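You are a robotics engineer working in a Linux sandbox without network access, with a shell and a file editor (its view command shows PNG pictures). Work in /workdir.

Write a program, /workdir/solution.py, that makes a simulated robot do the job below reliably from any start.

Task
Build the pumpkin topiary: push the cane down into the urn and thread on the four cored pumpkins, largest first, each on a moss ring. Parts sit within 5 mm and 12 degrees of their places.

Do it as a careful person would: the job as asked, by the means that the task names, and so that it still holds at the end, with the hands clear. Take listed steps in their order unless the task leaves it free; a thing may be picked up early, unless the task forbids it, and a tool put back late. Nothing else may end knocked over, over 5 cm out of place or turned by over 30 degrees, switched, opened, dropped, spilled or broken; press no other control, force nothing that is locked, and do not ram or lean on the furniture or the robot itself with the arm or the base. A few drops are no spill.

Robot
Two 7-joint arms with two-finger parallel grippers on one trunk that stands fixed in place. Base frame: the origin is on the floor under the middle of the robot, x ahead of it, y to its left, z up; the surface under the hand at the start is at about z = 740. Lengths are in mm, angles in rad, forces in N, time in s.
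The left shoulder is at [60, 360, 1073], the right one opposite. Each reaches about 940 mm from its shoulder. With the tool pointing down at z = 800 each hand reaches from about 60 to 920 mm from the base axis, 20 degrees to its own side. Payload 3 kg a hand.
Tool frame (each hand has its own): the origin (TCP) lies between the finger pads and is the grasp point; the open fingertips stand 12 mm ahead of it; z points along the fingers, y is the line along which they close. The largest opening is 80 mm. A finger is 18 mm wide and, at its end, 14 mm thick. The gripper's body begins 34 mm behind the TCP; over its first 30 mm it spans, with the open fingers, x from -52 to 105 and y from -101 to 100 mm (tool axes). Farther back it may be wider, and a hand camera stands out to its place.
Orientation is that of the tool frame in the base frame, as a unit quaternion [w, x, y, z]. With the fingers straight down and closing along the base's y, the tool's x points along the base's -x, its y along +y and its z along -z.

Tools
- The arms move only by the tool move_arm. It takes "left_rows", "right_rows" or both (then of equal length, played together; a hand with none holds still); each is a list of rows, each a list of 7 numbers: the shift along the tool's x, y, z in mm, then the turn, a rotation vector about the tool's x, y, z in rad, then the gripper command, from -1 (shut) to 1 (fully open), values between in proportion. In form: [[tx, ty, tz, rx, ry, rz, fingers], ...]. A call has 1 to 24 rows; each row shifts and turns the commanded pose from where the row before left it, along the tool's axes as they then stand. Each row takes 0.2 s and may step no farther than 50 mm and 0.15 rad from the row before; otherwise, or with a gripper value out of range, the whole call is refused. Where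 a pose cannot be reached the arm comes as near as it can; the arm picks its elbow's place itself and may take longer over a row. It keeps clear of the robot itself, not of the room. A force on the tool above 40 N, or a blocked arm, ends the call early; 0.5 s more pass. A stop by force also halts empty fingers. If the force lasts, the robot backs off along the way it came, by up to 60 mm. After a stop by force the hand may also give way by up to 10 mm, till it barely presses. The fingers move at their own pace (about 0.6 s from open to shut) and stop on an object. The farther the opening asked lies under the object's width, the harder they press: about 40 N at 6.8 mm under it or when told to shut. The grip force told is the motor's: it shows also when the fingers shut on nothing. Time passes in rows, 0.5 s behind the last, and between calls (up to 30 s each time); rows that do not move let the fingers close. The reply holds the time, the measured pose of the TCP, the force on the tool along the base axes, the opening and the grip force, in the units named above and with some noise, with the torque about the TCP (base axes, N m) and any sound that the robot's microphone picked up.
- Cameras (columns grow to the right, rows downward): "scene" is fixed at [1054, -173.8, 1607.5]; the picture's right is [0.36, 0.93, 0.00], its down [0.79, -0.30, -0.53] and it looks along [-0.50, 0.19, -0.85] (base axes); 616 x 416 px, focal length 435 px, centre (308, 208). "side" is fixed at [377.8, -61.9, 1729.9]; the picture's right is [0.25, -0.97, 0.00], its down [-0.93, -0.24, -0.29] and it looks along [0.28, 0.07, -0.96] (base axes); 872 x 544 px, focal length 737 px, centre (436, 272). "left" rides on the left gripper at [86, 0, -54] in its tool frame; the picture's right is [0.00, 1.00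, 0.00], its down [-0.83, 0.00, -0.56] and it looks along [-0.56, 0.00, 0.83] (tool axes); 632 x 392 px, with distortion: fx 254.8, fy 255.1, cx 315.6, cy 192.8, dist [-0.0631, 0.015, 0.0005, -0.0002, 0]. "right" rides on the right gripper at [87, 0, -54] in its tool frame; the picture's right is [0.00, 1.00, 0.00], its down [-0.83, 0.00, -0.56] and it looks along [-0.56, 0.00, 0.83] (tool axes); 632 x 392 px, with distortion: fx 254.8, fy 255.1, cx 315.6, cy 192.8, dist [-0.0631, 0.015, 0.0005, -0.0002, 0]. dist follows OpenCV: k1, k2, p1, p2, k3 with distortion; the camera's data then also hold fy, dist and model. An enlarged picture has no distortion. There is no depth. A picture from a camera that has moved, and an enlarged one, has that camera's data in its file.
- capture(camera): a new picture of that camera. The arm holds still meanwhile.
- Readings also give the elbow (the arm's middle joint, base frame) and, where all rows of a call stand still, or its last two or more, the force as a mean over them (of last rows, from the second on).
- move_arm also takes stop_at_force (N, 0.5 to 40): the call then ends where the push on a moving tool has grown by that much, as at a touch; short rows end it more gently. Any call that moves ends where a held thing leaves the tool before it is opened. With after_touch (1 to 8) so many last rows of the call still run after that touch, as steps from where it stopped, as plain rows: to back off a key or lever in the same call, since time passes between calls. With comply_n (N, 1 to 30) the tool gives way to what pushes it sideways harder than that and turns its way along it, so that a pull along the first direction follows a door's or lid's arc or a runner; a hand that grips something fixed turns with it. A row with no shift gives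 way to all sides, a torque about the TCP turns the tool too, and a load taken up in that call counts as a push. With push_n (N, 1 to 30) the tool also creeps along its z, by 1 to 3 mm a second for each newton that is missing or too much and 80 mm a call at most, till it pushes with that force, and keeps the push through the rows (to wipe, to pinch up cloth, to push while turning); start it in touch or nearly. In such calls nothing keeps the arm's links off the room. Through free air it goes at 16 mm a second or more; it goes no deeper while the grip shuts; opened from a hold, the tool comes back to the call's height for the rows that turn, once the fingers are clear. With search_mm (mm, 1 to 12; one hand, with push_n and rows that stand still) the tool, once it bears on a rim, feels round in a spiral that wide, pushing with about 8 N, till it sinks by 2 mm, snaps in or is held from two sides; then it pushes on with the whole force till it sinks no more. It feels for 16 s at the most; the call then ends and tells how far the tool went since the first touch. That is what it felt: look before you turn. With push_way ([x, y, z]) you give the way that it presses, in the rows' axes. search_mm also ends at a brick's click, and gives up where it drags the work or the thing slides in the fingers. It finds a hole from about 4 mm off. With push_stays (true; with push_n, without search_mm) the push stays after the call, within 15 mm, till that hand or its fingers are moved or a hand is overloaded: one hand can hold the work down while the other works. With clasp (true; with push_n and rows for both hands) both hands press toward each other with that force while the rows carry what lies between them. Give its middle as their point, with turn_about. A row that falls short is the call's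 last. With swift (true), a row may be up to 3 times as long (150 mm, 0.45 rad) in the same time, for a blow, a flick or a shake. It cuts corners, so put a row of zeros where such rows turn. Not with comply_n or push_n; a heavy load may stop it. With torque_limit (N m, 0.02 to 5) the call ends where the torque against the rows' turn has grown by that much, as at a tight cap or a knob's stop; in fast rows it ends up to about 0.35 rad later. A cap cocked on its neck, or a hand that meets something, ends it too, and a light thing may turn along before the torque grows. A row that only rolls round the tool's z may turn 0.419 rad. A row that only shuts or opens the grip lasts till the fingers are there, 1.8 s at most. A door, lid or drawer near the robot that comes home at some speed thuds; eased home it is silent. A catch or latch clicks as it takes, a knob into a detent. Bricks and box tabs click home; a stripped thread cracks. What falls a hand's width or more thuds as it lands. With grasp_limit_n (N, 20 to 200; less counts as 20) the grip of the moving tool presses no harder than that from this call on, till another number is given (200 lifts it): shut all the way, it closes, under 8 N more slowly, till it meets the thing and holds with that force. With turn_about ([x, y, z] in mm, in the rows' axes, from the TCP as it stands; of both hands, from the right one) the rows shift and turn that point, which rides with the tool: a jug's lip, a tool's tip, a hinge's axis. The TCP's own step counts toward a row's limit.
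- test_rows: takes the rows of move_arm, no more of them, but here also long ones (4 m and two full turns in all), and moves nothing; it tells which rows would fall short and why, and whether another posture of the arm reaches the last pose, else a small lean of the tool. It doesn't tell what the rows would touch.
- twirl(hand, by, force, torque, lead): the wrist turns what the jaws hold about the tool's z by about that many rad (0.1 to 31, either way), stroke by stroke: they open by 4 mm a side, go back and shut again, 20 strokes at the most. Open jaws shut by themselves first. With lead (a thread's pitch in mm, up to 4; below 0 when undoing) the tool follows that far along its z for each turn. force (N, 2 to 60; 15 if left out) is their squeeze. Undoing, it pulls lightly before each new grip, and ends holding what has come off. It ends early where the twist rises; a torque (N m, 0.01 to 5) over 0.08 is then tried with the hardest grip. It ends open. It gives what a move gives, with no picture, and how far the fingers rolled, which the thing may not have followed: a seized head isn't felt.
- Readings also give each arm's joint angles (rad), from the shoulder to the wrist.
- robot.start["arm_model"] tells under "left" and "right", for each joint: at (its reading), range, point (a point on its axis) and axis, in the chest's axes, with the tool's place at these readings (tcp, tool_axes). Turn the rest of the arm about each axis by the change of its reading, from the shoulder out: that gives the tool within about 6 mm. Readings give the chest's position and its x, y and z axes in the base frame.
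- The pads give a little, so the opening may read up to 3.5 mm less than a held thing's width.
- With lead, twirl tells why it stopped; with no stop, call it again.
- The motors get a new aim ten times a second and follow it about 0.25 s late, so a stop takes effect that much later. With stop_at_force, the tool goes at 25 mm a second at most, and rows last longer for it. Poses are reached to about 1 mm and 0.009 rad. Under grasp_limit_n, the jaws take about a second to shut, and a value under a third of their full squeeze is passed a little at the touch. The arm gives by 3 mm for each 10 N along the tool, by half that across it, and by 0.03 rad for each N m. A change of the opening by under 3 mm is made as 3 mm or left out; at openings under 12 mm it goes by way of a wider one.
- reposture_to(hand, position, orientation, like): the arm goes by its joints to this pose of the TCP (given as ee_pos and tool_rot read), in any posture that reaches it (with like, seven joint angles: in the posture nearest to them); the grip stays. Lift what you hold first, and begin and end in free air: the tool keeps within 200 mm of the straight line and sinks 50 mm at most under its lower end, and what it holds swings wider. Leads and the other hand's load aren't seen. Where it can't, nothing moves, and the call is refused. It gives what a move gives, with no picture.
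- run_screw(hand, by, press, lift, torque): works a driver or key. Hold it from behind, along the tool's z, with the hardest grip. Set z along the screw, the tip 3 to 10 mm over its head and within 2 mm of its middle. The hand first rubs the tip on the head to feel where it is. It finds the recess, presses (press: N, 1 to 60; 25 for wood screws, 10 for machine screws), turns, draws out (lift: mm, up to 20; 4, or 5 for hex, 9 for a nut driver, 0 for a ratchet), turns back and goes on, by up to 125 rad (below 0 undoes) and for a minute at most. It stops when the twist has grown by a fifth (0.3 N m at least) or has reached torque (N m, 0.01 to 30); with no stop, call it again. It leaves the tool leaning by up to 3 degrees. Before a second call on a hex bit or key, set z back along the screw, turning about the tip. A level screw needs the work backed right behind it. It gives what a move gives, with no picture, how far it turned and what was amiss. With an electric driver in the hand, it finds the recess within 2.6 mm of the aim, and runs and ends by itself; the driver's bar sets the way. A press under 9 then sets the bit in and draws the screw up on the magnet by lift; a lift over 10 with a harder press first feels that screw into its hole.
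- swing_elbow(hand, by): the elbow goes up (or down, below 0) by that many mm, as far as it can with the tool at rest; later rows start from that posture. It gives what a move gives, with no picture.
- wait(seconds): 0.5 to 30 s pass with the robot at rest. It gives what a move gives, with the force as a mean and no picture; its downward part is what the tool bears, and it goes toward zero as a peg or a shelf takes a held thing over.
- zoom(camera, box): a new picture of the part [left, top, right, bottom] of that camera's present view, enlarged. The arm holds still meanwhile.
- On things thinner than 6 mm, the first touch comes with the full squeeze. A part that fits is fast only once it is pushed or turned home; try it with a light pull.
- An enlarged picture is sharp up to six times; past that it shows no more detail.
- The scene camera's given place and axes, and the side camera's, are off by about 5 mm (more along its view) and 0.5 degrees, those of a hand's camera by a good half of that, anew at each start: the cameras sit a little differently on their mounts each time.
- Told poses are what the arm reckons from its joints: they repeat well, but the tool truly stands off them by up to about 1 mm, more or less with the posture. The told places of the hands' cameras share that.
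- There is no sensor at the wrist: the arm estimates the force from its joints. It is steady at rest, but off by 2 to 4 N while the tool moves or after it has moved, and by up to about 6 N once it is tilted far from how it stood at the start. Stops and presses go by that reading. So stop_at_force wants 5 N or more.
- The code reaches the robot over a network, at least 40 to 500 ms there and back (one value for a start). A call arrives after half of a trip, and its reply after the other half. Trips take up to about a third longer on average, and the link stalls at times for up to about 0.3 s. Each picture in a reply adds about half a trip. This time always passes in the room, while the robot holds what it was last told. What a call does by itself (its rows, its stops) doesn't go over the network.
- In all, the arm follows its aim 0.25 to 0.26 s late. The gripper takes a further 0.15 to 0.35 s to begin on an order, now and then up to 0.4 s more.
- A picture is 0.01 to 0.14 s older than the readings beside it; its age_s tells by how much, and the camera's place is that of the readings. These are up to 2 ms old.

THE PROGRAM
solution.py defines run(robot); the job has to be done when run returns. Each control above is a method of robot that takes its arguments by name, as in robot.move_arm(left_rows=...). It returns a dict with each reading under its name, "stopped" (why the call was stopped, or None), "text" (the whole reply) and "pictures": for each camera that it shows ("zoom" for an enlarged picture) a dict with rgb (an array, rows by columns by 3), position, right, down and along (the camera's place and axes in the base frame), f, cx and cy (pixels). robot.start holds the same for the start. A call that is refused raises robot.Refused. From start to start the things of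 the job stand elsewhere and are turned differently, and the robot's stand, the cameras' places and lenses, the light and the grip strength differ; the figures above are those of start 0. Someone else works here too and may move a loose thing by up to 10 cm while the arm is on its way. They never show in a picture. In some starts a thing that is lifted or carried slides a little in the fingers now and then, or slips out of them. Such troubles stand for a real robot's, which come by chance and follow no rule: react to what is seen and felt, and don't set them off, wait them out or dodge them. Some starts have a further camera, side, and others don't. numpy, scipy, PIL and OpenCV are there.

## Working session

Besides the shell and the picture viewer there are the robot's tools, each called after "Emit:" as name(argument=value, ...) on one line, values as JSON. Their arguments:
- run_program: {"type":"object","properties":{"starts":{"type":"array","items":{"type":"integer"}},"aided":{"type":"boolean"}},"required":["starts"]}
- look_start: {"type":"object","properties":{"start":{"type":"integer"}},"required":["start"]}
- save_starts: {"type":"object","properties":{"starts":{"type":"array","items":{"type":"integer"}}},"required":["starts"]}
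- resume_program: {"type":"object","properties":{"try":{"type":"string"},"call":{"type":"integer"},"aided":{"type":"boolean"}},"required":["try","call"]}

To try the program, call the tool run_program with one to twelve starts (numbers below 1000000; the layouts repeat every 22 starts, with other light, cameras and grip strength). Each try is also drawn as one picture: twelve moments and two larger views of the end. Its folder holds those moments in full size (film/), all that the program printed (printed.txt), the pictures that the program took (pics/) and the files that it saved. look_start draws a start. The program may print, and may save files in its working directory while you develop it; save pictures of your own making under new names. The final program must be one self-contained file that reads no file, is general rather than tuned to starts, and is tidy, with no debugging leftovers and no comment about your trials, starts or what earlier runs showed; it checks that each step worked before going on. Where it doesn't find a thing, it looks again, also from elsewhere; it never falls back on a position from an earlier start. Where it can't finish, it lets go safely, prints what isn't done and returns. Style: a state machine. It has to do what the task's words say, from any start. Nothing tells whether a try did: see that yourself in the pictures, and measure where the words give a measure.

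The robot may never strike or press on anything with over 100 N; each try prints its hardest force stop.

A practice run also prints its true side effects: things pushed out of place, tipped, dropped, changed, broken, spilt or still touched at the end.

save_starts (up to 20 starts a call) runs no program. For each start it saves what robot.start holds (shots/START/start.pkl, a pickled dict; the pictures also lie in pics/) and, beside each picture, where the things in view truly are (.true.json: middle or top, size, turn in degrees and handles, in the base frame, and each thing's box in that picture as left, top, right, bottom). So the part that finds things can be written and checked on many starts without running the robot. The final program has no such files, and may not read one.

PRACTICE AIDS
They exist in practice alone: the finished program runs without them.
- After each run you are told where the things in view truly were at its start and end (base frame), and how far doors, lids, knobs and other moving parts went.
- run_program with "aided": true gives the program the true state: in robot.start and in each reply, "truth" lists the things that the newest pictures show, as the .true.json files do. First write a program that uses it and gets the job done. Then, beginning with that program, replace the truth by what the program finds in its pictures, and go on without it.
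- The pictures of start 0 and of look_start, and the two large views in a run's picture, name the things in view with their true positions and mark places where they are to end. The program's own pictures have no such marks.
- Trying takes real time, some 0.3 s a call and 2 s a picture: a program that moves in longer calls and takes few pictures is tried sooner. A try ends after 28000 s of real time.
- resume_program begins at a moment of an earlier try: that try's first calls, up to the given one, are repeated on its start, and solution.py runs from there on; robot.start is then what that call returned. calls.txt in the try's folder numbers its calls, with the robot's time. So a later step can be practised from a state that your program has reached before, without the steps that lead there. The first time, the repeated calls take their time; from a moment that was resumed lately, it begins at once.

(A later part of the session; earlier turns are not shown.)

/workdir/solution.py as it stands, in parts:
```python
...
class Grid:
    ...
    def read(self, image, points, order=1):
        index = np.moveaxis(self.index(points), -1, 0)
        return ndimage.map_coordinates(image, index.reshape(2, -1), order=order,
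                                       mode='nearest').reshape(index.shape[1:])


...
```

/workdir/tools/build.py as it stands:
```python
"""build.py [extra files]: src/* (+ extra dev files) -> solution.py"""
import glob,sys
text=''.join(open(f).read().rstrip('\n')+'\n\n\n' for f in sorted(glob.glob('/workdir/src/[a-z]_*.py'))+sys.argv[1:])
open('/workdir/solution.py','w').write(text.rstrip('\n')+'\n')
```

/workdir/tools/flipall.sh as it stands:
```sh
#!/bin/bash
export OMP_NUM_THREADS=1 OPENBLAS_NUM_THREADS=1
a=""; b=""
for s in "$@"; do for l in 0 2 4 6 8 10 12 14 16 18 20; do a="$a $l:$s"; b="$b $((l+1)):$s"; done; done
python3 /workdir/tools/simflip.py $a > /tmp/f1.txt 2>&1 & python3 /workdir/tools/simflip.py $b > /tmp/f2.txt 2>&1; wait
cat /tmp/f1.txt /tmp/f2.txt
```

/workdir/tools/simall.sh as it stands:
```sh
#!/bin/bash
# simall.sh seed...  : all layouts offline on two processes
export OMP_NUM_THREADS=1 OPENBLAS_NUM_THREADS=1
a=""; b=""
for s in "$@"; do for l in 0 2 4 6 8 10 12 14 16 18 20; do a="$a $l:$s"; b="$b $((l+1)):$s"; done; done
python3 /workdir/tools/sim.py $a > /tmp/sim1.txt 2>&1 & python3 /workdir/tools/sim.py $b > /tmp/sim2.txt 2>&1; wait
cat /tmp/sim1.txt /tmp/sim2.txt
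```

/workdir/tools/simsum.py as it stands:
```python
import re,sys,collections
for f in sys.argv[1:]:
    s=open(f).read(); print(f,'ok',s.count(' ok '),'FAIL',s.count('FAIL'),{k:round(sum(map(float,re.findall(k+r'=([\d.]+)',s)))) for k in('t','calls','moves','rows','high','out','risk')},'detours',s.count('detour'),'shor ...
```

View /workdir/view/b.png

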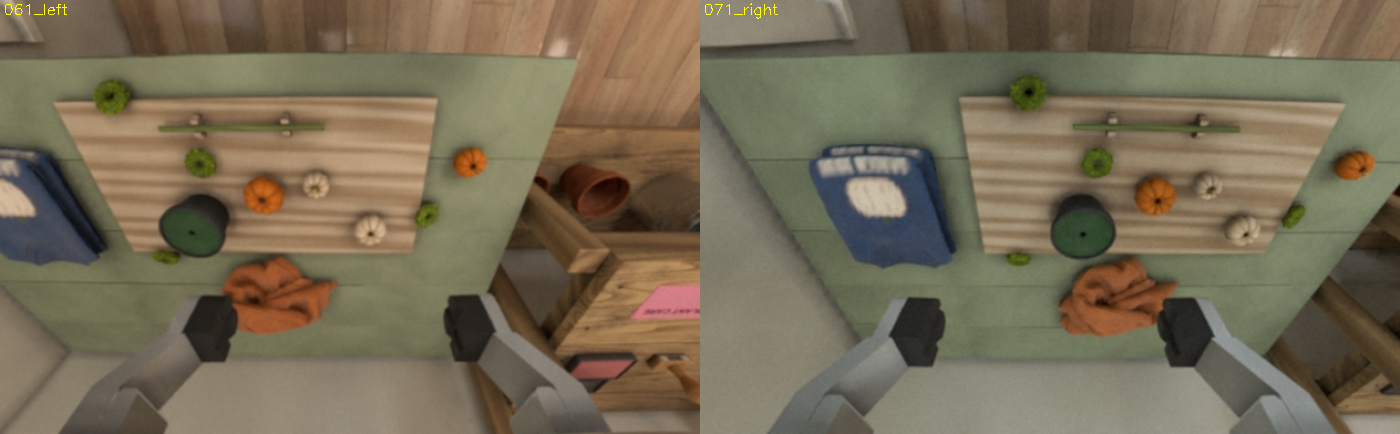

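```bash
cd /workdir && cp /tmp/src_v1/d_survey.py src/d_survey.py && diff -rq /tmp/src_v1 src; awk 'length>120' src/*.py; python3 tools/build.py; bash tools/simall.sh 0 1 2 > /tmp/f; python3 tools/simsum.py /tmp/f
```

```text
Files /tmp/src_v1/f_arm.py and src/f_arm.py differ
Files /tmp/src_v1/g_plan.py and src/g_plan.py differ
Files /tmp/src_v1/i_job.py and src/i_job.py differ
/tmp/f ok 66 FAIL 0 {'t': 44482, 'calls': 18255, 'moves': 101, 'rows': 14390, 'high': 6139, 'out': 41, 'risk': 0} detours 16 short 0 troubles 0
```

```bash
cd /workdir && bash tools/flipall.sh 0 1 2>&1 | tail -30; cat tools/simsum.py; cat tools/aid.py | head -30
```

```text
6:1 ok 7 rows=155 top=308 inset=41 ahead=-94 risk=14.9 cpu=3 detour:set_down:True 
8:1 ok 5 rows=152 top=308 inset=71 ahead=-57 risk=7.7 cpu=2  
10:1 ok 1 rows=170 top=378 inset=40 ahead=-60 risk=26.6 cpu=5  
12:1 ok 1 rows=169 top=308 inset=31 ahead=-104 risk=22.2 cpu=5  
14:1 ok 3 rows=157 top=307 inset=34 ahead=-60 risk=10.3 cpu=5  
16:1 ok 1 rows=166 top=308 inset=32 ahead=-90 risk=23.5 cpu=5 detour:turn_over:True 
18:1 ok 1 rows=133 top=346 inset=36 ahead=-79 risk=7.0 cpu=3 detour:approach_part:True detour:turn_over:True 
20:1 ok 3 rows=155 top=378 inset=78 ahead=-57 risk=25.4 cpu=9  
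1:0 ok 3 rows=154 top=378 inset=74 ahead=-36 risk=9.9 cpu=2  
3:0 ok 7 rows=158 top=308 inset=87 ahead=-48 risk=8.0 cpu=2  
5:0 ok 5 rows=138 top=330 inset=44 ahead=-91 risk=21.9 cpu=13 drag 
7:0 ok 7 rows=178 top=377 inset=41 ahead=-37 risk=23.7 cpu=8  
9:0 ok 3 rows=169 top=378 inset=49 ahead=-74 risk=19.7 cpu=8  
11:0 ok 1 rows=138 top=308 inset=59 ahead=-76 risk=13.4 cpu=4  
13:0 ok 7 rows=145 top=308 inset=59 ahead=-38 risk=8.0 cpu=2  
15:0 ok 7 rows=156 top=308 inset=73 ahead=-62 risk=14.5 cpu=3  
17:0 ok 5 rows=140 top=308 inset=74 ahead=-61 risk=9.7 cpu=2 detour:examine:True 
19:0 ok 5 rows=159 top=378 inset=34 ahead=-60 risk=14.5 cpu=4  
21:0 ok 3 rows=147 top=308 inset=73 ahead=-62 risk=11.3 cpu=2  
1:1 ok 1 rows=166 top=228 inset=59 ahead=-76 risk=18.2 cpu=3  
3:1 ok 3 rows=175 top=308 inset=85 ahead=-50 risk=9.5 cpu=2  
5:1 ok 3 rows=157 top=330 inset=108 ahead=-6 risk=19.9 cpu=7  
7:1 ok 7 rows=157 top=378 inset=75 ahead=-60 risk=25.1 cpu=12 drag 
9:1 ok 5 rows=154 top=308 inset=59 ahead=-76 risk=17.2 cpu=5  
11:1 ok 3 rows=202 top=308 inset=45 ahead=-90 risk=25.1 cpu=7 detour:approach_part:True 
13:1 ok 3 rows=152 top=308 inset=74 ahead=-36 risk=6.5 cpu=2  
15:1 ok 5 rows=159 top=308 inset=13 ahead=-60 risk=9.6 cpu=3  
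17:1 ok 1 rows=150 top=308 inset=57 ahead=-78 risk=9.5 cpu=2 detour:examine:True 
19:1 ok 7 rows=163 top=346 inset=74 ahead=-61 risk=21.3 cpu=4 detour:set_down:True 
21:1 ok 3 rows=154 top=308 inset=74 ahead=-36 risk=7.3 cpu=1  
import re,sys,collections
for f in sys.argv[1:]:
    s=open(f).read(); print(f,'ok',s.count(' ok '),'FAIL',s.count('FAIL'),{k:round(sum(map(float,re.findall(k+r'=([\d.]+)',s)))) for k in('t','calls','moves','rows','high','out','risk')},'detours',s.count('detour'),'short',s.count('SHORT'),'troubles',s.count('{'))
def _see_tip(self, arm):
    tip = _old_tip(self, arm); c = _truth(self.robot.last, 'garden')
    true = at_height(self.scene.hole + (np.array(c[0][1]) - self.scene.hole) * 1.5, CANE_TOP_Z) if c else None
    log('   tip', tip, 'true', true)
    return tip if tip is not None and norm(tip - true) < 4 else true
_old_tip = Job.see_tip; Job.see_tip = _see_tip
```

```bash
cd /workdir && python3 tools/build.py tools/devhook.py && python3 -c "import ast;ast.parse(open('solution.py').read())"
```

```text
(no output)
```

Emit:
run_program(starts=[2002,2003,2004,2005,2006,2007,2008,2009,2010,2011,2020,2042])

```text
start 2002: the program ran to its end; ended at 1501 s after 859 calls; force stops 0; side effects: none; picture: runs/032_start2002/film.png
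truly, at the start (base frame, mm): iron urn middle [697.0, -27.0, 782.0], turned 88.0 degrees; moss ring middle [758.0, 181.0, 759.0], turned 107.0 degrees; large cored pumpkin middle [841.0, -225.0, 771.0], turned -88.0 degrees; moss ring middle [740.0, -209.0, 759.0], turned -69.0 degrees; medium cored pumpkin middle [557.0, 167.0, 764.0], turned -52.0 degrees; moss ring middle [593.0, -240.0, 759.0], turned 146.0 degrees; small cored pumpkin middle [830.0, -25.0, 767.0], turned -83.0 degrees; moss ring middle [718.0, -139.0, 759.0], turned 84.0 degrees; stemmed cored pumpkin middle [823.0, -100.0, 771.0], turned 132.0 degrees; garden cane middle [611.0, -15.0, 768.0], turned 54.0 degrees; topiary board middle [711.0, -11.0, 754.0], turned -88.0 degrees; folded blue t-shirt middle [763.0, -463.0, 771.0], turned -89.0 degrees; folded blue t-shirt middle [761.0, -460.0, 750.0], turned -91.0 degrees
truly, at the end (base frame, mm): iron urn middle [697.0, -27.0, 782.0], turned 88.0 degrees; moss ring middle [695.0, -27.0, 869.0], turned 109.0 degrees; large cored pumpkin middle [696.0, -27.0, 842.0], turned -108.0 degrees; moss ring middle [697.0, -28.0, 815.0], turned -44.0 degrees; medium cored pumpkin middle [697.0, -28.0, 894.0], turned -131.0 degrees; moss ring middle [696.0, -28.0, 919.0], turned 157.0 degrees; small cored pumpkin middle [697.0, -27.0, 942.0], turned -65.0 degrees; moss ring middle [698.0, -27.0, 965.0], turned 146.0 degrees; stemmed cored pumpkin middle [697.0, -27.0, 991.0], turned 147.0 degrees; garden cane middle [697.0, -27.0, 879.0], turned 58.0 degrees
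aim_part: the right hand lost what it held
pick: the left hand lost what it held
aim_part: the medium pumpkin has tipped in the fingers
aim_part: the medium pumpkin has tipped in the fingers
aim_part: the medium pumpkin has tipped in the fingers
aim_part: the medium pumpkin has tipped in the fingers
recover: the left hand lost what it held
check_stack: the medium pumpkin is not on the cane
aim_part: the right hand lost what it held
The topiary is built.

start 2003: the program ran to its end; ended at 808 s after 492 calls; force stops 0; side effects: none; picture: runs/032_start2003/film.png
truly, at the start (base frame, mm): iron urn middle [806.0, -103.0, 782.0], turned -2.0 degrees; moss ring middle [635.0, 134.0, 759.0], turned 97.0 degrees; large cored pumpkin middle [804.0, -292.0, 771.0], turned -59.0 degrees; moss ring middle [711.0, 106.0, 759.0], turned 69.0 degrees; medium cored pumpkin middle [690.0, 219.0, 762.0], turned 78.0 degrees; moss ring middle [894.0, -285.0, 757.0], turned 62.0 degrees; small cored pumpkin middle [778.0, 138.0, 767.0], turned 90.0 degrees; moss ring middle [639.0, -233.0, 759.0], turned 97.0 degrees; stemmed cored pumpkin middle [831.0, -191.0, 771.0], turned -12.0 degrees; garden cane middle [656.0, -57.0, 768.0], turned 165.0 degrees; folded blue t-shirt middle [813.0, -463.0, 771.0], turned -89.0 degrees; folded blue t-shirt middle [811.0, -460.0, 750.0], turned -91.0 degrees; topiary board middle [756.0, -59.0, 754.0], turned -91.0 degrees
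truly, at the end (base frame, mm): iron urn middle [806.0, -103.0, 782.0], turned -2.0 degrees; moss ring middle [804.0, -103.0, 965.0], turned 71.0 degrees; large cored pumpkin middle [805.0, -103.0, 842.0], turned -65.0 degrees; moss ring middle [804.0, -103.0, 919.0], turned 42.0 degrees; medium cored pumpkin middle [804.0, -102.0, 894.0], turned 91.0 degrees; moss ring middle [806.0, -103.0, 815.0], turned 82.0 degrees; small cored pumpkin middle [806.0, -102.0, 942.0], turned 78.0 degrees; moss ring middle [806.0, -103.0, 869.0], turned 99.0 degrees; stemmed cored pumpkin middle [806.0, -102.0, 991.0], turned 20.0 degrees; garden cane middle [805.0, -102.0, 879.0], turned 66.0 degrees
approach_part: the small pumpkin is no longer where it was
The topiary is built.

start 2004: the program ran to its end; ended at 766 s after 437 calls; force stops 0; side effects: none; picture: runs/032_start2004/film.png
truly, at the start (base frame, mm): iron urn middle [741.0, -70.0, 782.0], turned 87.0 degrees; moss ring middle [671.0, 127.0, 759.0], turned -166.0 degrees; large cored pumpkin middle [667.0, -183.0, 771.0], turned -81.0 degrees; moss ring middle [685.0, 65.0, 759.0], turned -90.0 degrees; medium cored pumpkin middle [564.0, 131.0, 762.0], turned -9.0 degrees; moss ring middle [602.0, -305.0, 759.0], turned 6.0 degrees; small cored pumpkin middle [596.0, 213.0, 761.0], turned 66.0 degrees; moss ring middle [757.0, 36.0, 759.0], turned 133.0 degrees; stemmed cored pumpkin middle [830.0, 8.0, 771.0], turned 174.0 degrees; garden cane middle [615.0, -60.0, 768.0], turned 172.0 degrees; folded blue t-shirt middle [763.0, -463.0, 771.0], turned -89.0 degrees; topiary board middle [715.0, -60.0, 754.0], turned -90.0 degrees; folded blue t-shirt middle [761.0, -460.0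, 750.0], turned -91.0 degrees
truly, at the end (base frame, mm): iron urn middle [741.0, -70.0, 782.0], turned 87.0 degrees; moss ring middle [739.0, -71.0, 919.0], turned 172.0 degrees; large cored pumpkin middle [741.0, -70.0, 842.0], turned -65.0 degrees; moss ring middle [742.0, -69.0, 869.0], turned -60.0 degrees; medium cored pumpkin middle [741.0, -71.0, 894.0], turned 54.0 degrees; moss ring middle [740.0, -69.0, 965.0], turned 17.0 degrees; small cored pumpkin middle [741.0, -71.0, 942.0], turned -14.0 degrees; moss ring middle [741.0, -69.0, 815.0], turned 106.0 degrees; stemmed cored pumpkin middle [740.0, -69.0, 991.0], turned 143.0 degrees; garden cane middle [741.0, -70.0, 879.0], turned 57.0 degrees
The topiary is built.

start 2005: the program ran to its end; ended at 1018 s after 497 calls; force stops 0; side effects: tp pumpkin1 on the floor; picture: runs/032_start2005/film.png
truly, at the start (base frame, mm): iron urn middle [782.0, 183.0, 782.0], turned 173.0 degrees; moss ring middle [821.0, 311.0, 759.0], turned -177.0 degrees; large cored pumpkin middle [580.0, -130.0, 771.0], turned 107.0 degrees; moss ring middle [783.0, 45.0, 759.0], turned 41.0 degrees; medium cored pumpkin middle [564.0, 305.0, 763.0], turned -126.0 degrees; moss ring middle [856.0, -136.0, 756.0], turned -106.0 degrees; small cored pumpkin middle [731.0, 347.0, 767.0], turned -138.0 degrees; moss ring middle [814.0, -59.0, 759.0], turned 54.0 degrees; stemmed cored pumpkin middle [669.0, 47.0, 771.0], turned 175.0 degrees; garden cane middle [612.0, 102.0, 768.0], turned -162.0 degrees
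truly, at the end (base frame, mm): iron urn middle [782.0, 183.0, 782.0], turned 173.0 degrees; moss ring middle [783.0, 184.0, 815.0], turned 169.0 degrees; large cored pumpkin middle [781.0, 184.0, 842.0], turned 146.0 degrees; moss ring middle [781.0, 183.0, 869.0], turned 57.0 degrees; medium cored pumpkin middle [461.0, 146.0, 17.0], turned 31.0 degrees; moss ring middle [856.0, -136.0, 756.0], turned -106.0 degrees; small cored pumpkin middle [731.0, 347.0, 767.0], turned -138.0 degrees; moss ring middle [814.0, -59.0, 759.0], turned 54.0 degrees; stemmed cored pumpkin middle [669.0, 47.0, 771.0], turned 175.0 degrees; garden cane middle [782.0, 183.0, 879.0], turned -73.0 degrees
approach_part: the large pumpkin is no longer where it was
pick: the left hand lost what it held
choose: the medium pumpkin is not in sight
check_stack: the medium pumpkin is not on the cane
choose: the medium pumpkin is not in sight
check_stack: the medium pumpkin is not on the cane
choose: the medium pumpkin is not in sight
check_stack: the medium pumpkin is not on the cane
choose: the medium pumpkin is not in sight
check_stack: the medium pumpkin is not on the cane
choose: the medium pumpkin is not in sight
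check_stack: the medium pumpkin is not on the cane
Not done: thread on the medium pumpkin, thread on the moss ring, thread on the small pumpkin, thread on the moss ring, thread on the stemmed pumpkin.

start 2006: the program ran to its end; ended at 926 s after 570 calls; force stops 0; side effects: none; picture: runs/032_start2006/film.png
truly, at the start (base frame, mm): iron urn middle [748.0, -56.0, 782.0], turned -88.0 degrees; moss ring middle [614.0, 186.0, 759.0], turned -91.0 degrees; large cored pumpkin middle [844.0, -285.0, 771.0], turned -111.0 degrees; moss ring middle [630.0, 91.0, 759.0], turned -75.0 degrees; medium cored pumpkin middle [805.0, 95.0, 769.0], turned 43.0 degrees; moss ring middle [575.0, -236.0, 758.0], turned -77.0 degrees; small cored pumpkin middle [707.0, 172.0, 767.0], turned -155.0 degrees; moss ring middle [661.0, -81.0, 759.0], turned -164.0 degrees; stemmed cored pumpkin middle [810.0, -153.0, 771.0], turned -14.0 degrees; garden cane middle [608.0, -62.0, 768.0], turned -179.0 degrees; folded blue t-shirt middle [763.0, -463.0, 771.0], turned -89.0 degrees; folded blue t-shirt middle [761.0, -460.0, 750.0], turned -91.0 degrees; topiary board middle [708.0, -58.0, 754.0], turned -88.0 degrees
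truly, at the end (base frame, mm): iron urn middle [748.0, -56.0, 782.0], turned -88.0 degrees; moss ring middle [747.0, -57.0, 919.0], turned -99.0 degrees; large cored pumpkin middle [748.0, -55.0, 842.0], turned -113.0 degrees; moss ring middle [748.0, -57.0, 869.0], turned -76.0 degrees; medium cored pumpkin middle [749.0, -55.0, 894.0], turned 23.0 degrees; moss ring middle [747.0, -55.0, 965.0], turned -54.0 degrees; small cored pumpkin middle [748.0, -56.0, 942.0], turned -165.0 degrees; moss ring middle [748.0, -56.0, 815.0], turned -170.0 degrees; stemmed cored pumpkin middle [748.0, -57.0, 991.0], turned 19.0 degrees; garden cane middle [748.0, -56.0, 879.0], turned 60.0 degrees
pick: the right hand lost what it held
pick: the left hand lost what it held
aim_part: the left hand lost what it held
The topiary is built.

start 2007: the program ran to its end; ended at 783 s after 496 calls; force stops 0; side effects: none; picture: runs/032_start2007/film.png
truly, at the start (base frame, mm): iron urn middle [694.0, 15.0, 782.0], turned -77.0 degrees; moss ring middle [570.0, 218.0, 755.0], turned -21.0 degrees; large cored pumpkin middle [828.0, -185.0, 771.0], turned 116.0 degrees; moss ring middle [737.0, 285.0, 759.0], turned 37.0 degrees; medium cored pumpkin middle [730.0, 202.0, 769.0], turned 100.0 degrees; moss ring middle [695.0, -85.0, 759.0], turned -90.0 degrees; small cored pumpkin middle [828.0, 281.0, 767.0], turned 92.0 degrees; moss ring middle [655.0, -158.0, 759.0], turned -23.0 degrees; stemmed cored pumpkin middle [822.0, 184.0, 771.0], turned 117.0 degrees; garden cane middle [615.0, 40.0, 768.0], turned 29.0 degrees; folded blue t-shirt middle [763.0, -363.0, 771.0], turned -89.0 degrees; folded blue t-shirt middle [761.0, -360.0, 750.0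], turned -91.0 degrees; topiary board middle [715.0, 40.0, 754.0], turned -90.0 degrees
truly, at the end (base frame, mm): iron urn middle [694.0, 15.0, 782.0], turned -77.0 degrees; moss ring middle [692.0, 14.0, 965.0], turned -20.0 degrees; large cored pumpkin middle [693.0, 15.0, 842.0], turned 114.0 degrees; moss ring middle [693.0, 13.0, 919.0], turned 23.0 degrees; medium cored pumpkin middle [693.0, 15.0, 894.0], turned 89.0 degrees; moss ring middle [695.0, 14.0, 815.0], turned -88.0 degrees; small cored pumpkin middle [692.0, 14.0, 942.0], turned 119.0 degrees; moss ring middle [693.0, 16.0, 869.0], turned -19.0 degrees; stemmed cored pumpkin middle [693.0, 15.0, 991.0], turned 136.0 degrees; garden cane middle [693.0, 15.0, 879.0], turned -57.0 degrees
aim_part: the left hand lost what it held
approach_part: the left arm finds no free way
aim_part: the left hand lost what it held
The topiary is built.

start 2008: the program ran to its end; ended at 808 s after 508 calls; force stops 0; side effects: none; picture: runs/032_start2008/film.png
truly, at the start (base frame, mm): iron urn middle [755.0, 40.0, 782.0], turned -90.0 degrees; moss ring middle [711.0, 272.0, 759.0], turned -107.0 degrees; large cored pumpkin middle [732.0, -163.0, 771.0], turned -13.0 degrees; moss ring middle [674.0, 151.0, 759.0], turned -72.0 degrees; medium cored pumpkin middle [785.0, 155.0, 769.0], turned -50.0 degrees; moss ring middle [771.0, -46.0, 759.0], turned -169.0 degrees; small cored pumpkin middle [782.0, 242.0, 767.0], turned -10.0 degrees; moss ring middle [856.0, -201.0, 757.0], turned -90.0 degrees; stemmed cored pumpkin middle [561.0, -135.0, 761.0], turned -46.0 degrees; garden cane middle [615.0, 40.0, 768.0], turned 179.0 degrees; topiary board middle [715.0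, 40.0, 754.0], turned -90.0 degrees; folded blue t-shirt middle [763.0, -363.0, 771.0], turned -89.0 degrees; folded blue t-shirt middle [761.0, -360.0, 750.0], turned -91.0 degrees
truly, at the end (base frame, mm): iron urn middle [755.0, 40.0, 782.0], turned -90.0 degrees; moss ring middle [754.0, 39.0, 919.0], turned -119.0 degrees; large cored pumpkin middle [754.0, 40.0, 842.0], turned -17.0 degrees; moss ring middle [755.0, 41.0, 869.0], turned -91.0 degrees; medium cored pumpkin middle [755.0, 41.0, 894.0], turned -99.0 degrees; moss ring middle [755.0, 39.0, 815.0], turned -168.0 degrees; small cored pumpkin middle [754.0, 40.0, 942.0], turned -13.0 degrees; moss ring middle [754.0, 40.0, 965.0], turned -110.0 degrees; stemmed cored pumpkin middle [755.0, 40.0, 991.0], turned 142.0 degrees; garden cane middle [755.0, 40.0, 879.0], turned -56.0 degrees
aim_part: the left hand lost what it held
approach_part: the stemmed pumpkin is no longer where it was
The topiary is built.

start 2009: the program ran to its end; ended at 1186 s after 634 calls; force stops 0; side effects: none; picture: runs/032_start2009/film.png
truly, at the start (base frame, mm): iron urn middle [702.0, -61.0, 782.0], turned -174.0 degrees; moss ring middle [687.0, 43.0, 759.0], turned -47.0 degrees; large cored pumpkin middle [764.0, -282.0, 771.0], turned -12.0 degrees; moss ring middle [574.0, 19.0, 757.0], turned 0.0 degrees; medium cored pumpkin middle [575.0, 215.0, 763.0], turned -159.0 degrees; moss ring middle [811.0, 4.0, 759.0], turned 157.0 degrees; small cored pumpkin middle [731.0, 124.0, 767.0], turned 167.0 degrees; moss ring middle [805.0, -145.0, 759.0], turned 44.0 degrees; stemmed cored pumpkin middle [837.0, 77.0, 771.0], turned 9.0 degrees; garden cane middle [615.0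, -46.0, 768.0], turned 22.0 degrees; topiary board middle [715.0, -48.0, 754.0], turned -91.0 degrees
truly, at the end (base frame, mm): iron urn middle [702.0, -61.0, 782.0], turned -174.0 degrees; moss ring middle [702.0, -61.0, 815.0], turned -63.0 degrees; large cored pumpkin middle [701.0, -60.0, 842.0], turned -9.0 degrees; moss ring middle [702.0, -62.0, 965.0], turned 14.0 degrees; medium cored pumpkin middle [701.0, -61.0, 894.0], turned 176.0 degrees; moss ring middle [702.0, -60.0, 869.0], turned 141.0 degrees; small cored pumpkin middle [702.0, -61.0, 942.0], turned 153.0 degrees; moss ring middle [703.0, -62.0, 919.0], turned 62.0 degrees; stemmed cored pumpkin middle [702.0, -60.0, 991.0], turned 12.0 degrees; garden cane middle [702.0, -61.0, 879.0], turned 60.0 degrees
choose: the stemmed pumpkin is not in sight
check_stack: the stemmed pumpkin is not on the cane
The topiary is built.

start 2010: the program ran to its end; ended at 845 s after 528 calls; force stops 0; side effects: none; picture: runs/032_start2010/film.png
truly, at the start (base frame, mm): iron urn middle [782.0, 68.0, 782.0], turned -86.0 degrees; moss ring middle [670.0, 182.0, 759.0], turned 178.0 degrees; large cored pumpkin middle [743.0, -125.0, 771.0], turned 12.0 degrees; moss ring middle [744.0, -28.0, 759.0], turned 40.0 degrees; medium cored pumpkin middle [561.0, 344.0, 761.0], turned 18.0 degrees; moss ring middle [573.0, 123.0, 756.0], turned 94.0 degrees; small cored pumpkin middle [795.0, 268.0, 767.0], turned 0.0 degrees; moss ring middle [568.0, 53.0, 755.0], turned 12.0 degrees; stemmed cored pumpkin middle [777.0, 188.0, 771.0], turned 110.0 degrees; garden cane middle [615.0, 90.0, 768.0], turned 174.0 degrees; topiary board middle [715.0, 90.0, 754.0], turned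 -90.0 degrees; folded blue t-shirt middle [763.0, -313.0, 771.0], turned -89.0 degrees; folded blue t-shirt middle [761.0, -310.0, 750.0], turned -91.0 degrees
truly, at the end (base frame, mm): iron urn middle [782.0, 68.0, 782.0], turned -86.0 degrees; moss ring middle [782.0, 66.0, 815.0], turned 176.0 degrees; large cored pumpkin middle [782.0, 68.0, 842.0], turned 6.0 degrees; moss ring middle [782.0, 67.0, 869.0], turned 66.0 degrees; medium cored pumpkin middle [781.0, 69.0, 894.0], turned 14.0 degrees; moss ring middle [782.0, 70.0, 919.0], turned 26.0 degrees; small cored pumpkin middle [782.0, 69.0, 942.0], turned -55.0 degrees; moss ring middle [782.0, 67.0, 965.0], turned 37.0 degrees; stemmed cored pumpkin middle [780.0, 68.0, 991.0], turned 101.0 degrees; garden cane middle [782.0, 68.0, 879.0], turned -59.0 degrees
pick: the left hand lost what it held
approach_part: the stemmed pumpkin is no longer where it was
The topiary is built.

start 2011: the program ran to its end; ended at 859 s after 496 calls; force stops 0; side effects: none; picture: runs/032_start2011/film.png
truly, at the start (base frame, mm): iron urn middle [710.0, 88.0, 782.0], turned 176.0 degrees; moss ring middle [725.0, 330.0, 759.0], turned 51.0 degrees; large cored pumpkin middle [806.0, -124.0, 771.0], turned 26.0 degrees; moss ring middle [637.0, 349.0, 759.0], turned -134.0 degrees; medium cored pumpkin middle [565.0, 249.0, 763.0], turned -78.0 degrees; moss ring middle [804.0, 156.0, 759.0], turned -8.0 degrees; small cored pumpkin middle [817.0, 53.0, 767.0], turned -14.0 degrees; moss ring middle [623.0, -119.0, 759.0], turned -27.0 degrees; stemmed cored pumpkin middle [711.0, -78.0, 771.0], turned -59.0 degrees; garden cane middle [615.0, 90.0, 768.0], turned 87.0 degrees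; topiary board middle [715.0, 90.0, 754.0], turned -90.0 degrees; folded blue t-shirt middle [763.0, -313.0, 771.0], turned -89.0 degrees; folded blue t-shirt middle [761.0, -310.0, 750.0], turned -91.0 degrees
truly, at the end (base frame, mm): iron urn middle [710.0, 88.0, 782.0], turned 176.0 degrees; moss ring middle [709.0, 87.0, 869.0], turned 71.0 degrees; large cored pumpkin middle [710.0, 87.0, 842.0], turned 28.0 degrees; moss ring middle [709.0, 87.0, 965.0], turned -152.0 degrees; medium cored pumpkin middle [710.0, 88.0, 894.0], turned -86.0 degrees; moss ring middle [710.0, 90.0, 919.0], turned 50.0 degrees; small cored pumpkin middle [710.0, 88.0, 942.0], turned -102.0 degrees; moss ring middle [711.0, 88.0, 815.0], turned -6.0 degrees; stemmed cored pumpkin middle [709.0, 89.0, 991.0], turned -48.0 degrees; garden cane middle [710.0, 88.0, 879.0], turned -55.0 degrees
pick: the left hand lost what it held
The topiary is built.

start 2020: the program ran to its end; ended at 805 s after 489 calls; force stops 0; side effects: none; picture: runs/032_start2020/film.png
truly, at the start (base frame, mm): iron urn middle [761.0, -152.0, 782.0], turned -179.0 degrees; moss ring middle [765.0, 212.0, 755.0], turned -2.0 degrees; large cored pumpkin middle [717.0, -44.0, 771.0], turned 164.0 degrees; moss ring middle [670.0, -133.0, 759.0], turned -176.0 degrees; medium cored pumpkin middle [782.0, 118.0, 769.0], turned -103.0 degrees; moss ring middle [861.0, -259.0, 755.0], turned 91.0 degrees; small cored pumpkin middle [669.0, 260.0, 756.0], turned -43.0 degrees; moss ring middle [575.0, -228.0, 757.0], turned -103.0 degrees; stemmed cored pumpkin middle [702.0, 35.0, 771.0], turned -171.0 degrees; garden cane middle [615.0, -60.0, 768.0], turned 155.0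 degrees; topiary board middle [715.0, -60.0, 754.0], turned -90.0 degrees; folded blue t-shirt middle [763.0, -463.0, 771.0], turned -89.0 degrees; folded blue t-shirt middle [761.0, -460.0, 750.0], turned -91.0 degrees
truly, at the end (base frame, mm): iron urn middle [761.0, -152.0, 782.0], turned -179.0 degrees; moss ring middle [760.0, -153.0, 965.0], turned 49.0 degrees; large cored pumpkin middle [761.0, -152.0, 842.0], turned -171.0 degrees; moss ring middle [760.0, -152.0, 869.0], turned -171.0 degrees; medium cored pumpkin middle [760.0, -153.0, 894.0], turned -120.0 degrees; moss ring middle [761.0, -153.0, 919.0], turned 67.0 degrees; small cored pumpkin middle [761.0, -153.0, 942.0], turned 135.0 degrees; moss ring middle [760.0, -153.0, 815.0], turned -81.0 degrees; stemmed cored pumpkin middle [761.0, -152.0, 991.0], turned 180.0 degrees; garden cane middle [761.0, -153.0, 879.0], turned 70.0 degrees
The topiary is built.

start 2042: the program ran to its end; ended at 1105 s after 669 calls; force stops 0; side effects: none; picture: runs/032_start2042/film.png
truly, at the start (base frame, mm): iron urn middle [761.0, -152.0, 782.0], turned -179.0 degrees; moss ring middle [765.0, 212.0, 755.0], turned -2.0 degrees; large cored pumpkin middle [717.0, -44.0, 771.0], turned 164.0 degrees; moss ring middle [670.0, -133.0, 759.0], turned -176.0 degrees; medium cored pumpkin middle [782.0, 118.0, 769.0], turned -103.0 degrees; moss ring middle [861.0, -258.0, 755.0], turned 91.0 degrees; small cored pumpkin middle [669.0, 260.0, 756.0], turned -43.0 degrees; moss ring middle [575.0, -228.0, 757.0], turned -103.0 degrees; stemmed cored pumpkin middle [702.0, 35.0, 771.0], turned -171.0 degrees; garden cane middle [615.0, -60.0, 768.0], turned 155.0 degrees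; folded blue t-shirt middle [763.0, -463.0, 771.0], turned -89.0 degrees; folded blue t-shirt middle [761.0, -460.0, 750.0], turned -91.0 degrees; topiary board middle [715.0, -60.0, 754.0], turned -90.0 degrees
truly, at the end (base frame, mm): iron urn middle [761.0, -152.0, 782.0], turned -179.0 degrees; moss ring middle [760.0, -151.0, 815.0], turned -45.0 degrees; large cored pumpkin middle [761.0, -151.0, 842.0], turned -171.0 degrees; moss ring middle [760.0, -150.0, 869.0], turned -171.0 degrees; medium cored pumpkin middle [761.0, -150.0, 894.0], turned -95.0 degrees; moss ring middle [760.0, -150.0, 965.0], turned 46.0 degrees; small cored pumpkin middle [760.0, -150.0, 942.0], turned 145.0 degrees; moss ring middle [760.0, -150.0, 919.0], turned -17.0 degrees; stemmed cored pumpkin middle [761.0, -150.0, 991.0], turned -170.0 degrees; garden cane middle [761.0, -151.0, 879.0], turned 74.0 degrees
approach_part: the moss ring is no longer where it was
aim_part: the left hand lost what it held
aim_part: the right hand lost what it held
set_down: the right hand lost what it held
aim_part: the stemmed pumpkin has tipped in the fingers
The topiary is built.
```

```bash
cd /workdir; grep -n "TROUBLE" -B8 runs/032_start2005/log.txt | cut -c1-260 | sed -n 1,40p; echo; grep -n "tipped" -B3 runs/032_start2002/log.txt | cut -c1-260
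```

```text
28-147 choose t=307 cpu=0.1 
29-147 approach_part t=315 cpu=0.1 ((('mo', ([821.1, 312.4, 759.5])), 'left', 'lean', -45, 'held', ([-5.,  0.,  8.]), 'yaw', 116), ['0.84@1.6'])
30-150 pick t=330 cpu=0.0 ((43.9, ([-3.3, -0. ,  9.4]), ([ 40.4,   0.3, -40.6]), 'foot', ([821.4, 310.8, 822.1])), ['0.79@2.0'])
31-159 aim_part t=339 cpu=0.2 ((43.9, ([-2.6,  0.5, 10.1]), ([ 40.4,   0.3, -40.6]), 'foot', ([ 782.9,  183.8, 1005.7])), ['0.94@1.1', '0.74@1.1'])
32-166 thread t=351 cpu=0.0 
33-170 check_stack t=360 cpu=0.1 (('', []), ['0.79@1.4'])
34-173 advance t=360 cpu=0.0 
35-173 choose t=360 cpu=0.1 
36:173 approach_part TROUBLE the large pumpkin is no longer where it was ['0.17@11.9'] 
--
56-263 thread t=557 cpu=0.0 
57-267 check_stack t=562 cpu=0.1 (('', []), ['0.77@1.1'])
58-269 advance t=562 cpu=0.0 
59-269 choose t=562 cpu=0.2 
60-269 plan_move t=562 cpu=0.2 
61-269 approach_part t=569 cpu=0.1 ((('me', ([563.7, 304.6, 763.2])), 'left', 'lean', -15, 'held', ([0., 0., 2.]), 'yaw', -7), ['0.49@0.5'])
62-   call 277 left stopped in row 4 (left hand): the held thing left the tool; the commanded pose is now the  [] [562.2, 304.7, 834.1] [0.6, 0.5, -1.0]
63-   call 278 left None ['heard: thud'] [562.2, 304.7, 834.1] [0.7, 0.5, -1.1]
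64:272 pick TROUBLE the left hand lost what it held [] 
--
69-308 choose t=632 cpu=0.0 
70-308 examine t=648 cpu=1.3 ('st', ([806. , 535.7, 767. ]), '->', 'st', ([669.3,  46.4, 766. ]), 0, True)
71-315 choose t=648 cpu=0.0 
72-315 take_stock t=665 cpu=6.4 (([('mo', ([814.1, -57.6, 759.5]), True), ('mo', ([ 856.4, -134. ,  755.2]), True), ('sm', ([731.1, 346.9, 767.5]), True), ('st', ([669.3,  46.4, 766. ]), True), ('la', ([800.5, 244.5, 767. ]), False), ('la', ([796.8, 159.8, 767
73-332 choose t=665 cpu=0.0 
74-332 examine t=702 cpu=0.6 ('la', ([800.5, 244.5, 767. ]), '->', 'la', ([796.8, 159.8, 767. ]), 0, False)
75-341 choose t=702 cpu=0.0 
76-341 examine t=706 cpu=0.2 ('la', ([796.8, 159.8, 767. ]), '->', 'st', ([669.3,  46.4, 766. ]), 0, True)
77:343 choose TROUBLE the medium pumpkin is not in sight [] 
78-343 recover t=706 cpu=0.0 
79-343 check_stack t=725 cpu=0.3 (('', []), ['0.20@8.5', '0.09@9.6', '0.18@7.0'])
80-350 take_stock t=742 cpu=7.3 (([('mo', ([814.1, -57.6, 759.5]), True), ('mo', ([ 856.4, -134. ,  755.2]), True), ('sm', ([731.1, 346.9, 767.5]), True), ('st', ([669.3,  46.4, 766. ]), True), ('me', ([506.6, 215.4, 767. ]), False), ('me', ([635.8, 538.3, 767
81-367 choose t=742 cpu=0.0 
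82-367 examine t=767 cpu=0.4 ('me', ([506.6, 215.4, 767. ]), '->', 'me', ([635.8, 538.3, 767. ]), 0, False)
83-374 choose t=767 cpu=0.0 
84-374 examine t=788 cpu=0.7 ('me', ([635.8, 538.3, 767. ]), '->', 'st', ([669.3,  46.4, 766. ]), 0, True)
85:383 choose TROUBLE the medium pumpkin is not in sight [] 
86-383 recover t=788 cpu=0.0 
87-383 check_stack t=802 cpu=0.3 (('', []), ['0.06@10.0', '0.07@10.0', '0.19@9.1'])
88-390 take_stock t=824 cpu=5.1 (([('mo', ([814.1, -57.6, 759.5]), True), ('mo', ([ 856.4, -134. ,  755.2]), True), ('sm', ([731.1, 346.9, 767.5]), True), ('st', ([669.3,  46.4, 766. ]), True), ('me', ([ 661.5, -324.9,  767. ]), False)], None), ['0.71@0.6', '0

91-424 choose t=751 cpu=0.1 
92-424 approach_part t=760 cpu=0.1 ((('me', ([630.5, 133.5, 769.5])), 'left', 'lean', -45, 'held', ([-0.,  0.,  2.]), 'yaw', -157), ['0.44@0.5'])
93-428 pick t=770 cpu=0.1 ((51.6, ([ 0.4, -0.5,  2.5]), ([ 40.5,   0.1, -40.5]), 'foot', ([630.7, 134.8, 822. ])), ['0.47@1.1'])
94:436 aim_part TROUBLE the medium pumpkin has tipped in the fingers ['0.94@1.2', '0.47@3.0', 'pat0.85@3.2'] 
--
99-470 choose t=824 cpu=0.1 
100-470 approach_part t=834 cpu=0.1 ((('me', ([632.9, 133.9, 769.5])), 'left', 'lean', -45, 'held', ([-0.,  0.,  2.]), 'yaw', -157), ['0.39@0.7'])
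101-474 pick t=844 cpu=0.1 ((51.6, ([-0.4, -0.5,  1.3]), ([ 40.4,  -0.1, -40.7]), 'foot', ([631.9, 134.2, 821.8])), ['0.49@0.7'])
102:482 aim_part TROUBLE the medium pumpkin has tipped in the fingers ['0.94@1.0', '0.44@5.1', 'pat0.82@4.2'] 
--
109-524 choose t=908 cpu=0.1 
110-524 approach_part t=921 cpu=0.3 ((('me', ([634.6, 135.3, 769.5])), 'left', 'lean', -45, 'held', ([-0.,  0.,  2.]), 'yaw', -156), ['0.41@0.5'])
111-529 pick t=932 cpu=0.0 ((51.6, ([ 0.5, -0.5,  2.5]), ([ 40.5,  -0. , -40.5]), 'foot', ([634.8, 136.3, 821.7])), ['0.49@0.7'])
112:537 aim_part TROUBLE the medium pumpkin has tipped in the fingers ['0.93@1.2', '0.47@3.0', 'pat0.85@2.8'] 
--
119-571 choose t=990 cpu=0.1 
120-571 approach_part t=999 cpu=0.2 ((('me', ([632.1, 134.3, 769.5])), 'left', 'lean', -45, 'held', ([-0.,  0.,  2.]), 'yaw', -156), ['0.38@1.0'])
121-575 pick t=1010 cpu=0.1 ((51.6, ([ 0.1, -0.5,  2.5]), ([ 40.5,  -0. , -40.5]), 'foot', ([632.8, 136.2, 822.4])), ['0.49@0.7'])
122:584 aim_part TROUBLE the medium pumpkin has tipped in the fingers ['0.93@0.9', '0.48@3.5', 'pat0.86@2.8'] 
```

```bash
cd /workdir && grep -n "stemmed\|'st'\|take_stock" runs/032_start2009/log.txt | cut -c1-420 | head -40
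```

```text
2:50 take_stock t=83 cpu=5.0 (([('mo', ([ 804.4, -144.8,  758. ]), False), ('mo', ([810.2,   3.6, 758. ]), False), ('mo', ([686.8,  42.4, 758. ]), False), ('mo', ([573.7,  20. , 758. ]), False), ('la', ([ 767.1, -282.3,  767. ]), False), ('sm', ([729.8, 124.1, 767. ]), False), ('st', ([832.6,  76.9, 767. ]), False), ('me', ([573.7, 212.1, 767. ]), False)], ([[ 615.2, -156.5,  762.1],       [ 618.1,   66.5,  762.6]]))
16:100 examine t=205 cpu=5.8 ('st', ([832.6,  76.9, 767. ]), '->', 'sm', ([730.1, 124.1, 767.5]), 0, True)
20:126 take_stock t=235 cpu=5.5 (([('mo', ([ 805.2, -144.2,  759.5]), True), ('mo', ([810.6,   4.4, 759.5]), True), ('mo', ([687.2,  42.9, 759.5]), True), ('mo', ([573.8,  19.5, 757.1]), True), ('la', ([ 764.5, -280.6,  771.5]), True), ('sm', ([730.1, 124.1, 767.5]), True), ('me', ([574.7, 214.8, 763.3]), True), ('st', ([833.3,  76.1, 767. ]), False)], ([[ 613.3, -158.6,  762.3],       [ 616.6,   64.6,  762. ]])), ['
22:143 examine t=294 cpu=4.8 ('st', ([833.3,  76.1, 767. ]), '->', 'me', ([574.7, 214.8, 763.3]), 38, False)
24:163 take_stock t=311 cpu=4.8 (([('mo', ([ 805.2, -144.2,  759.5]), True), ('mo', ([810.6,   4.4, 759.5]), True), ('mo', ([687.2,  42.9, 759.5]), True), ('mo', ([573.8,  19.5, 757.1]), False), ('la', ([ 764.5, -280.6,  771.5]), True), ('sm', ([730.1, 124.1, 767.5]), True), ('me', ([574.7, 214.8, 763.3]), True), ('st', ([832.1,  79.5, 767. ]), False), ('me', ([639. , 390.5, 767. ]), False), ('st', ([794.6, 381.9, 76
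28:188 examine t=377 cpu=5.0 ('st', ([832.1,  79.5, 767. ]), '->', 'mo', ([573.9,  19.6, 756.9]), 32, False)
32:220 examine t=427 cpu=0.9 ('st', ([794.6, 381.9, 767. ]), '->', 'mo', ([573.9,  19.6, 756.9]), 32, False)
34:230 take_stock t=446 cpu=6.1 (([('mo', ([ 805.2, -144.2,  759.5]), True), ('mo', ([810.6,   4.4, 759.5]), True), ('mo', ([687.2,  42.9, 759.5]), True), ('la', ([ 764.5, -280.6,  771.5]), True), ('sm', ([730.1, 124.1, 767.5]), True), ('me', ([574.7, 214.8, 763.3]), True), ('mo', ([573.9,  19.6, 756.9]), True), ('st', ([833.8,  78.9, 767. ]), False), ('me', ([601.8,  -6.8, 767. ]), False)], ([[ 611.3, -160.6,  761.7
36:248 examine t=506 cpu=4.8 ('st', ([833.8,  78.9, 767. ]), '->', 'me', ([601.8,  -6.8, 767. ]), 0, False)
112:552 choose TROUBLE the stemmed pumpkin is not in sight [] 
115:559 take_stock t=1066 cpu=5.1 (([('st', ([837. ,  76.1, 767. ]), False), ('me', ([635. , 387.6, 767. ]), False)], None), ['0.77@1.2', '0.72@3.6'])
117:578 examine t=1088 cpu=0.6 ('st', ([837. ,  76.1, 767. ]), '->', 'st', ([840. ,  76.3, 766. ]), 0, True)
119:584 examine t=1114 cpu=1.2 ('me', ([635. , 387.6, 767. ]), '->', 'st', ([840. ,  76.3, 766. ]), 0, True)
121:597 approach_part t=1130 cpu=0.2 ((('st', ([840.5,  75.8, 766. ])), 'left', 'lean', -45, 'held', ([-2.,  0.,  5.]), 'yaw', 175), ['0.60@0.7'])
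```

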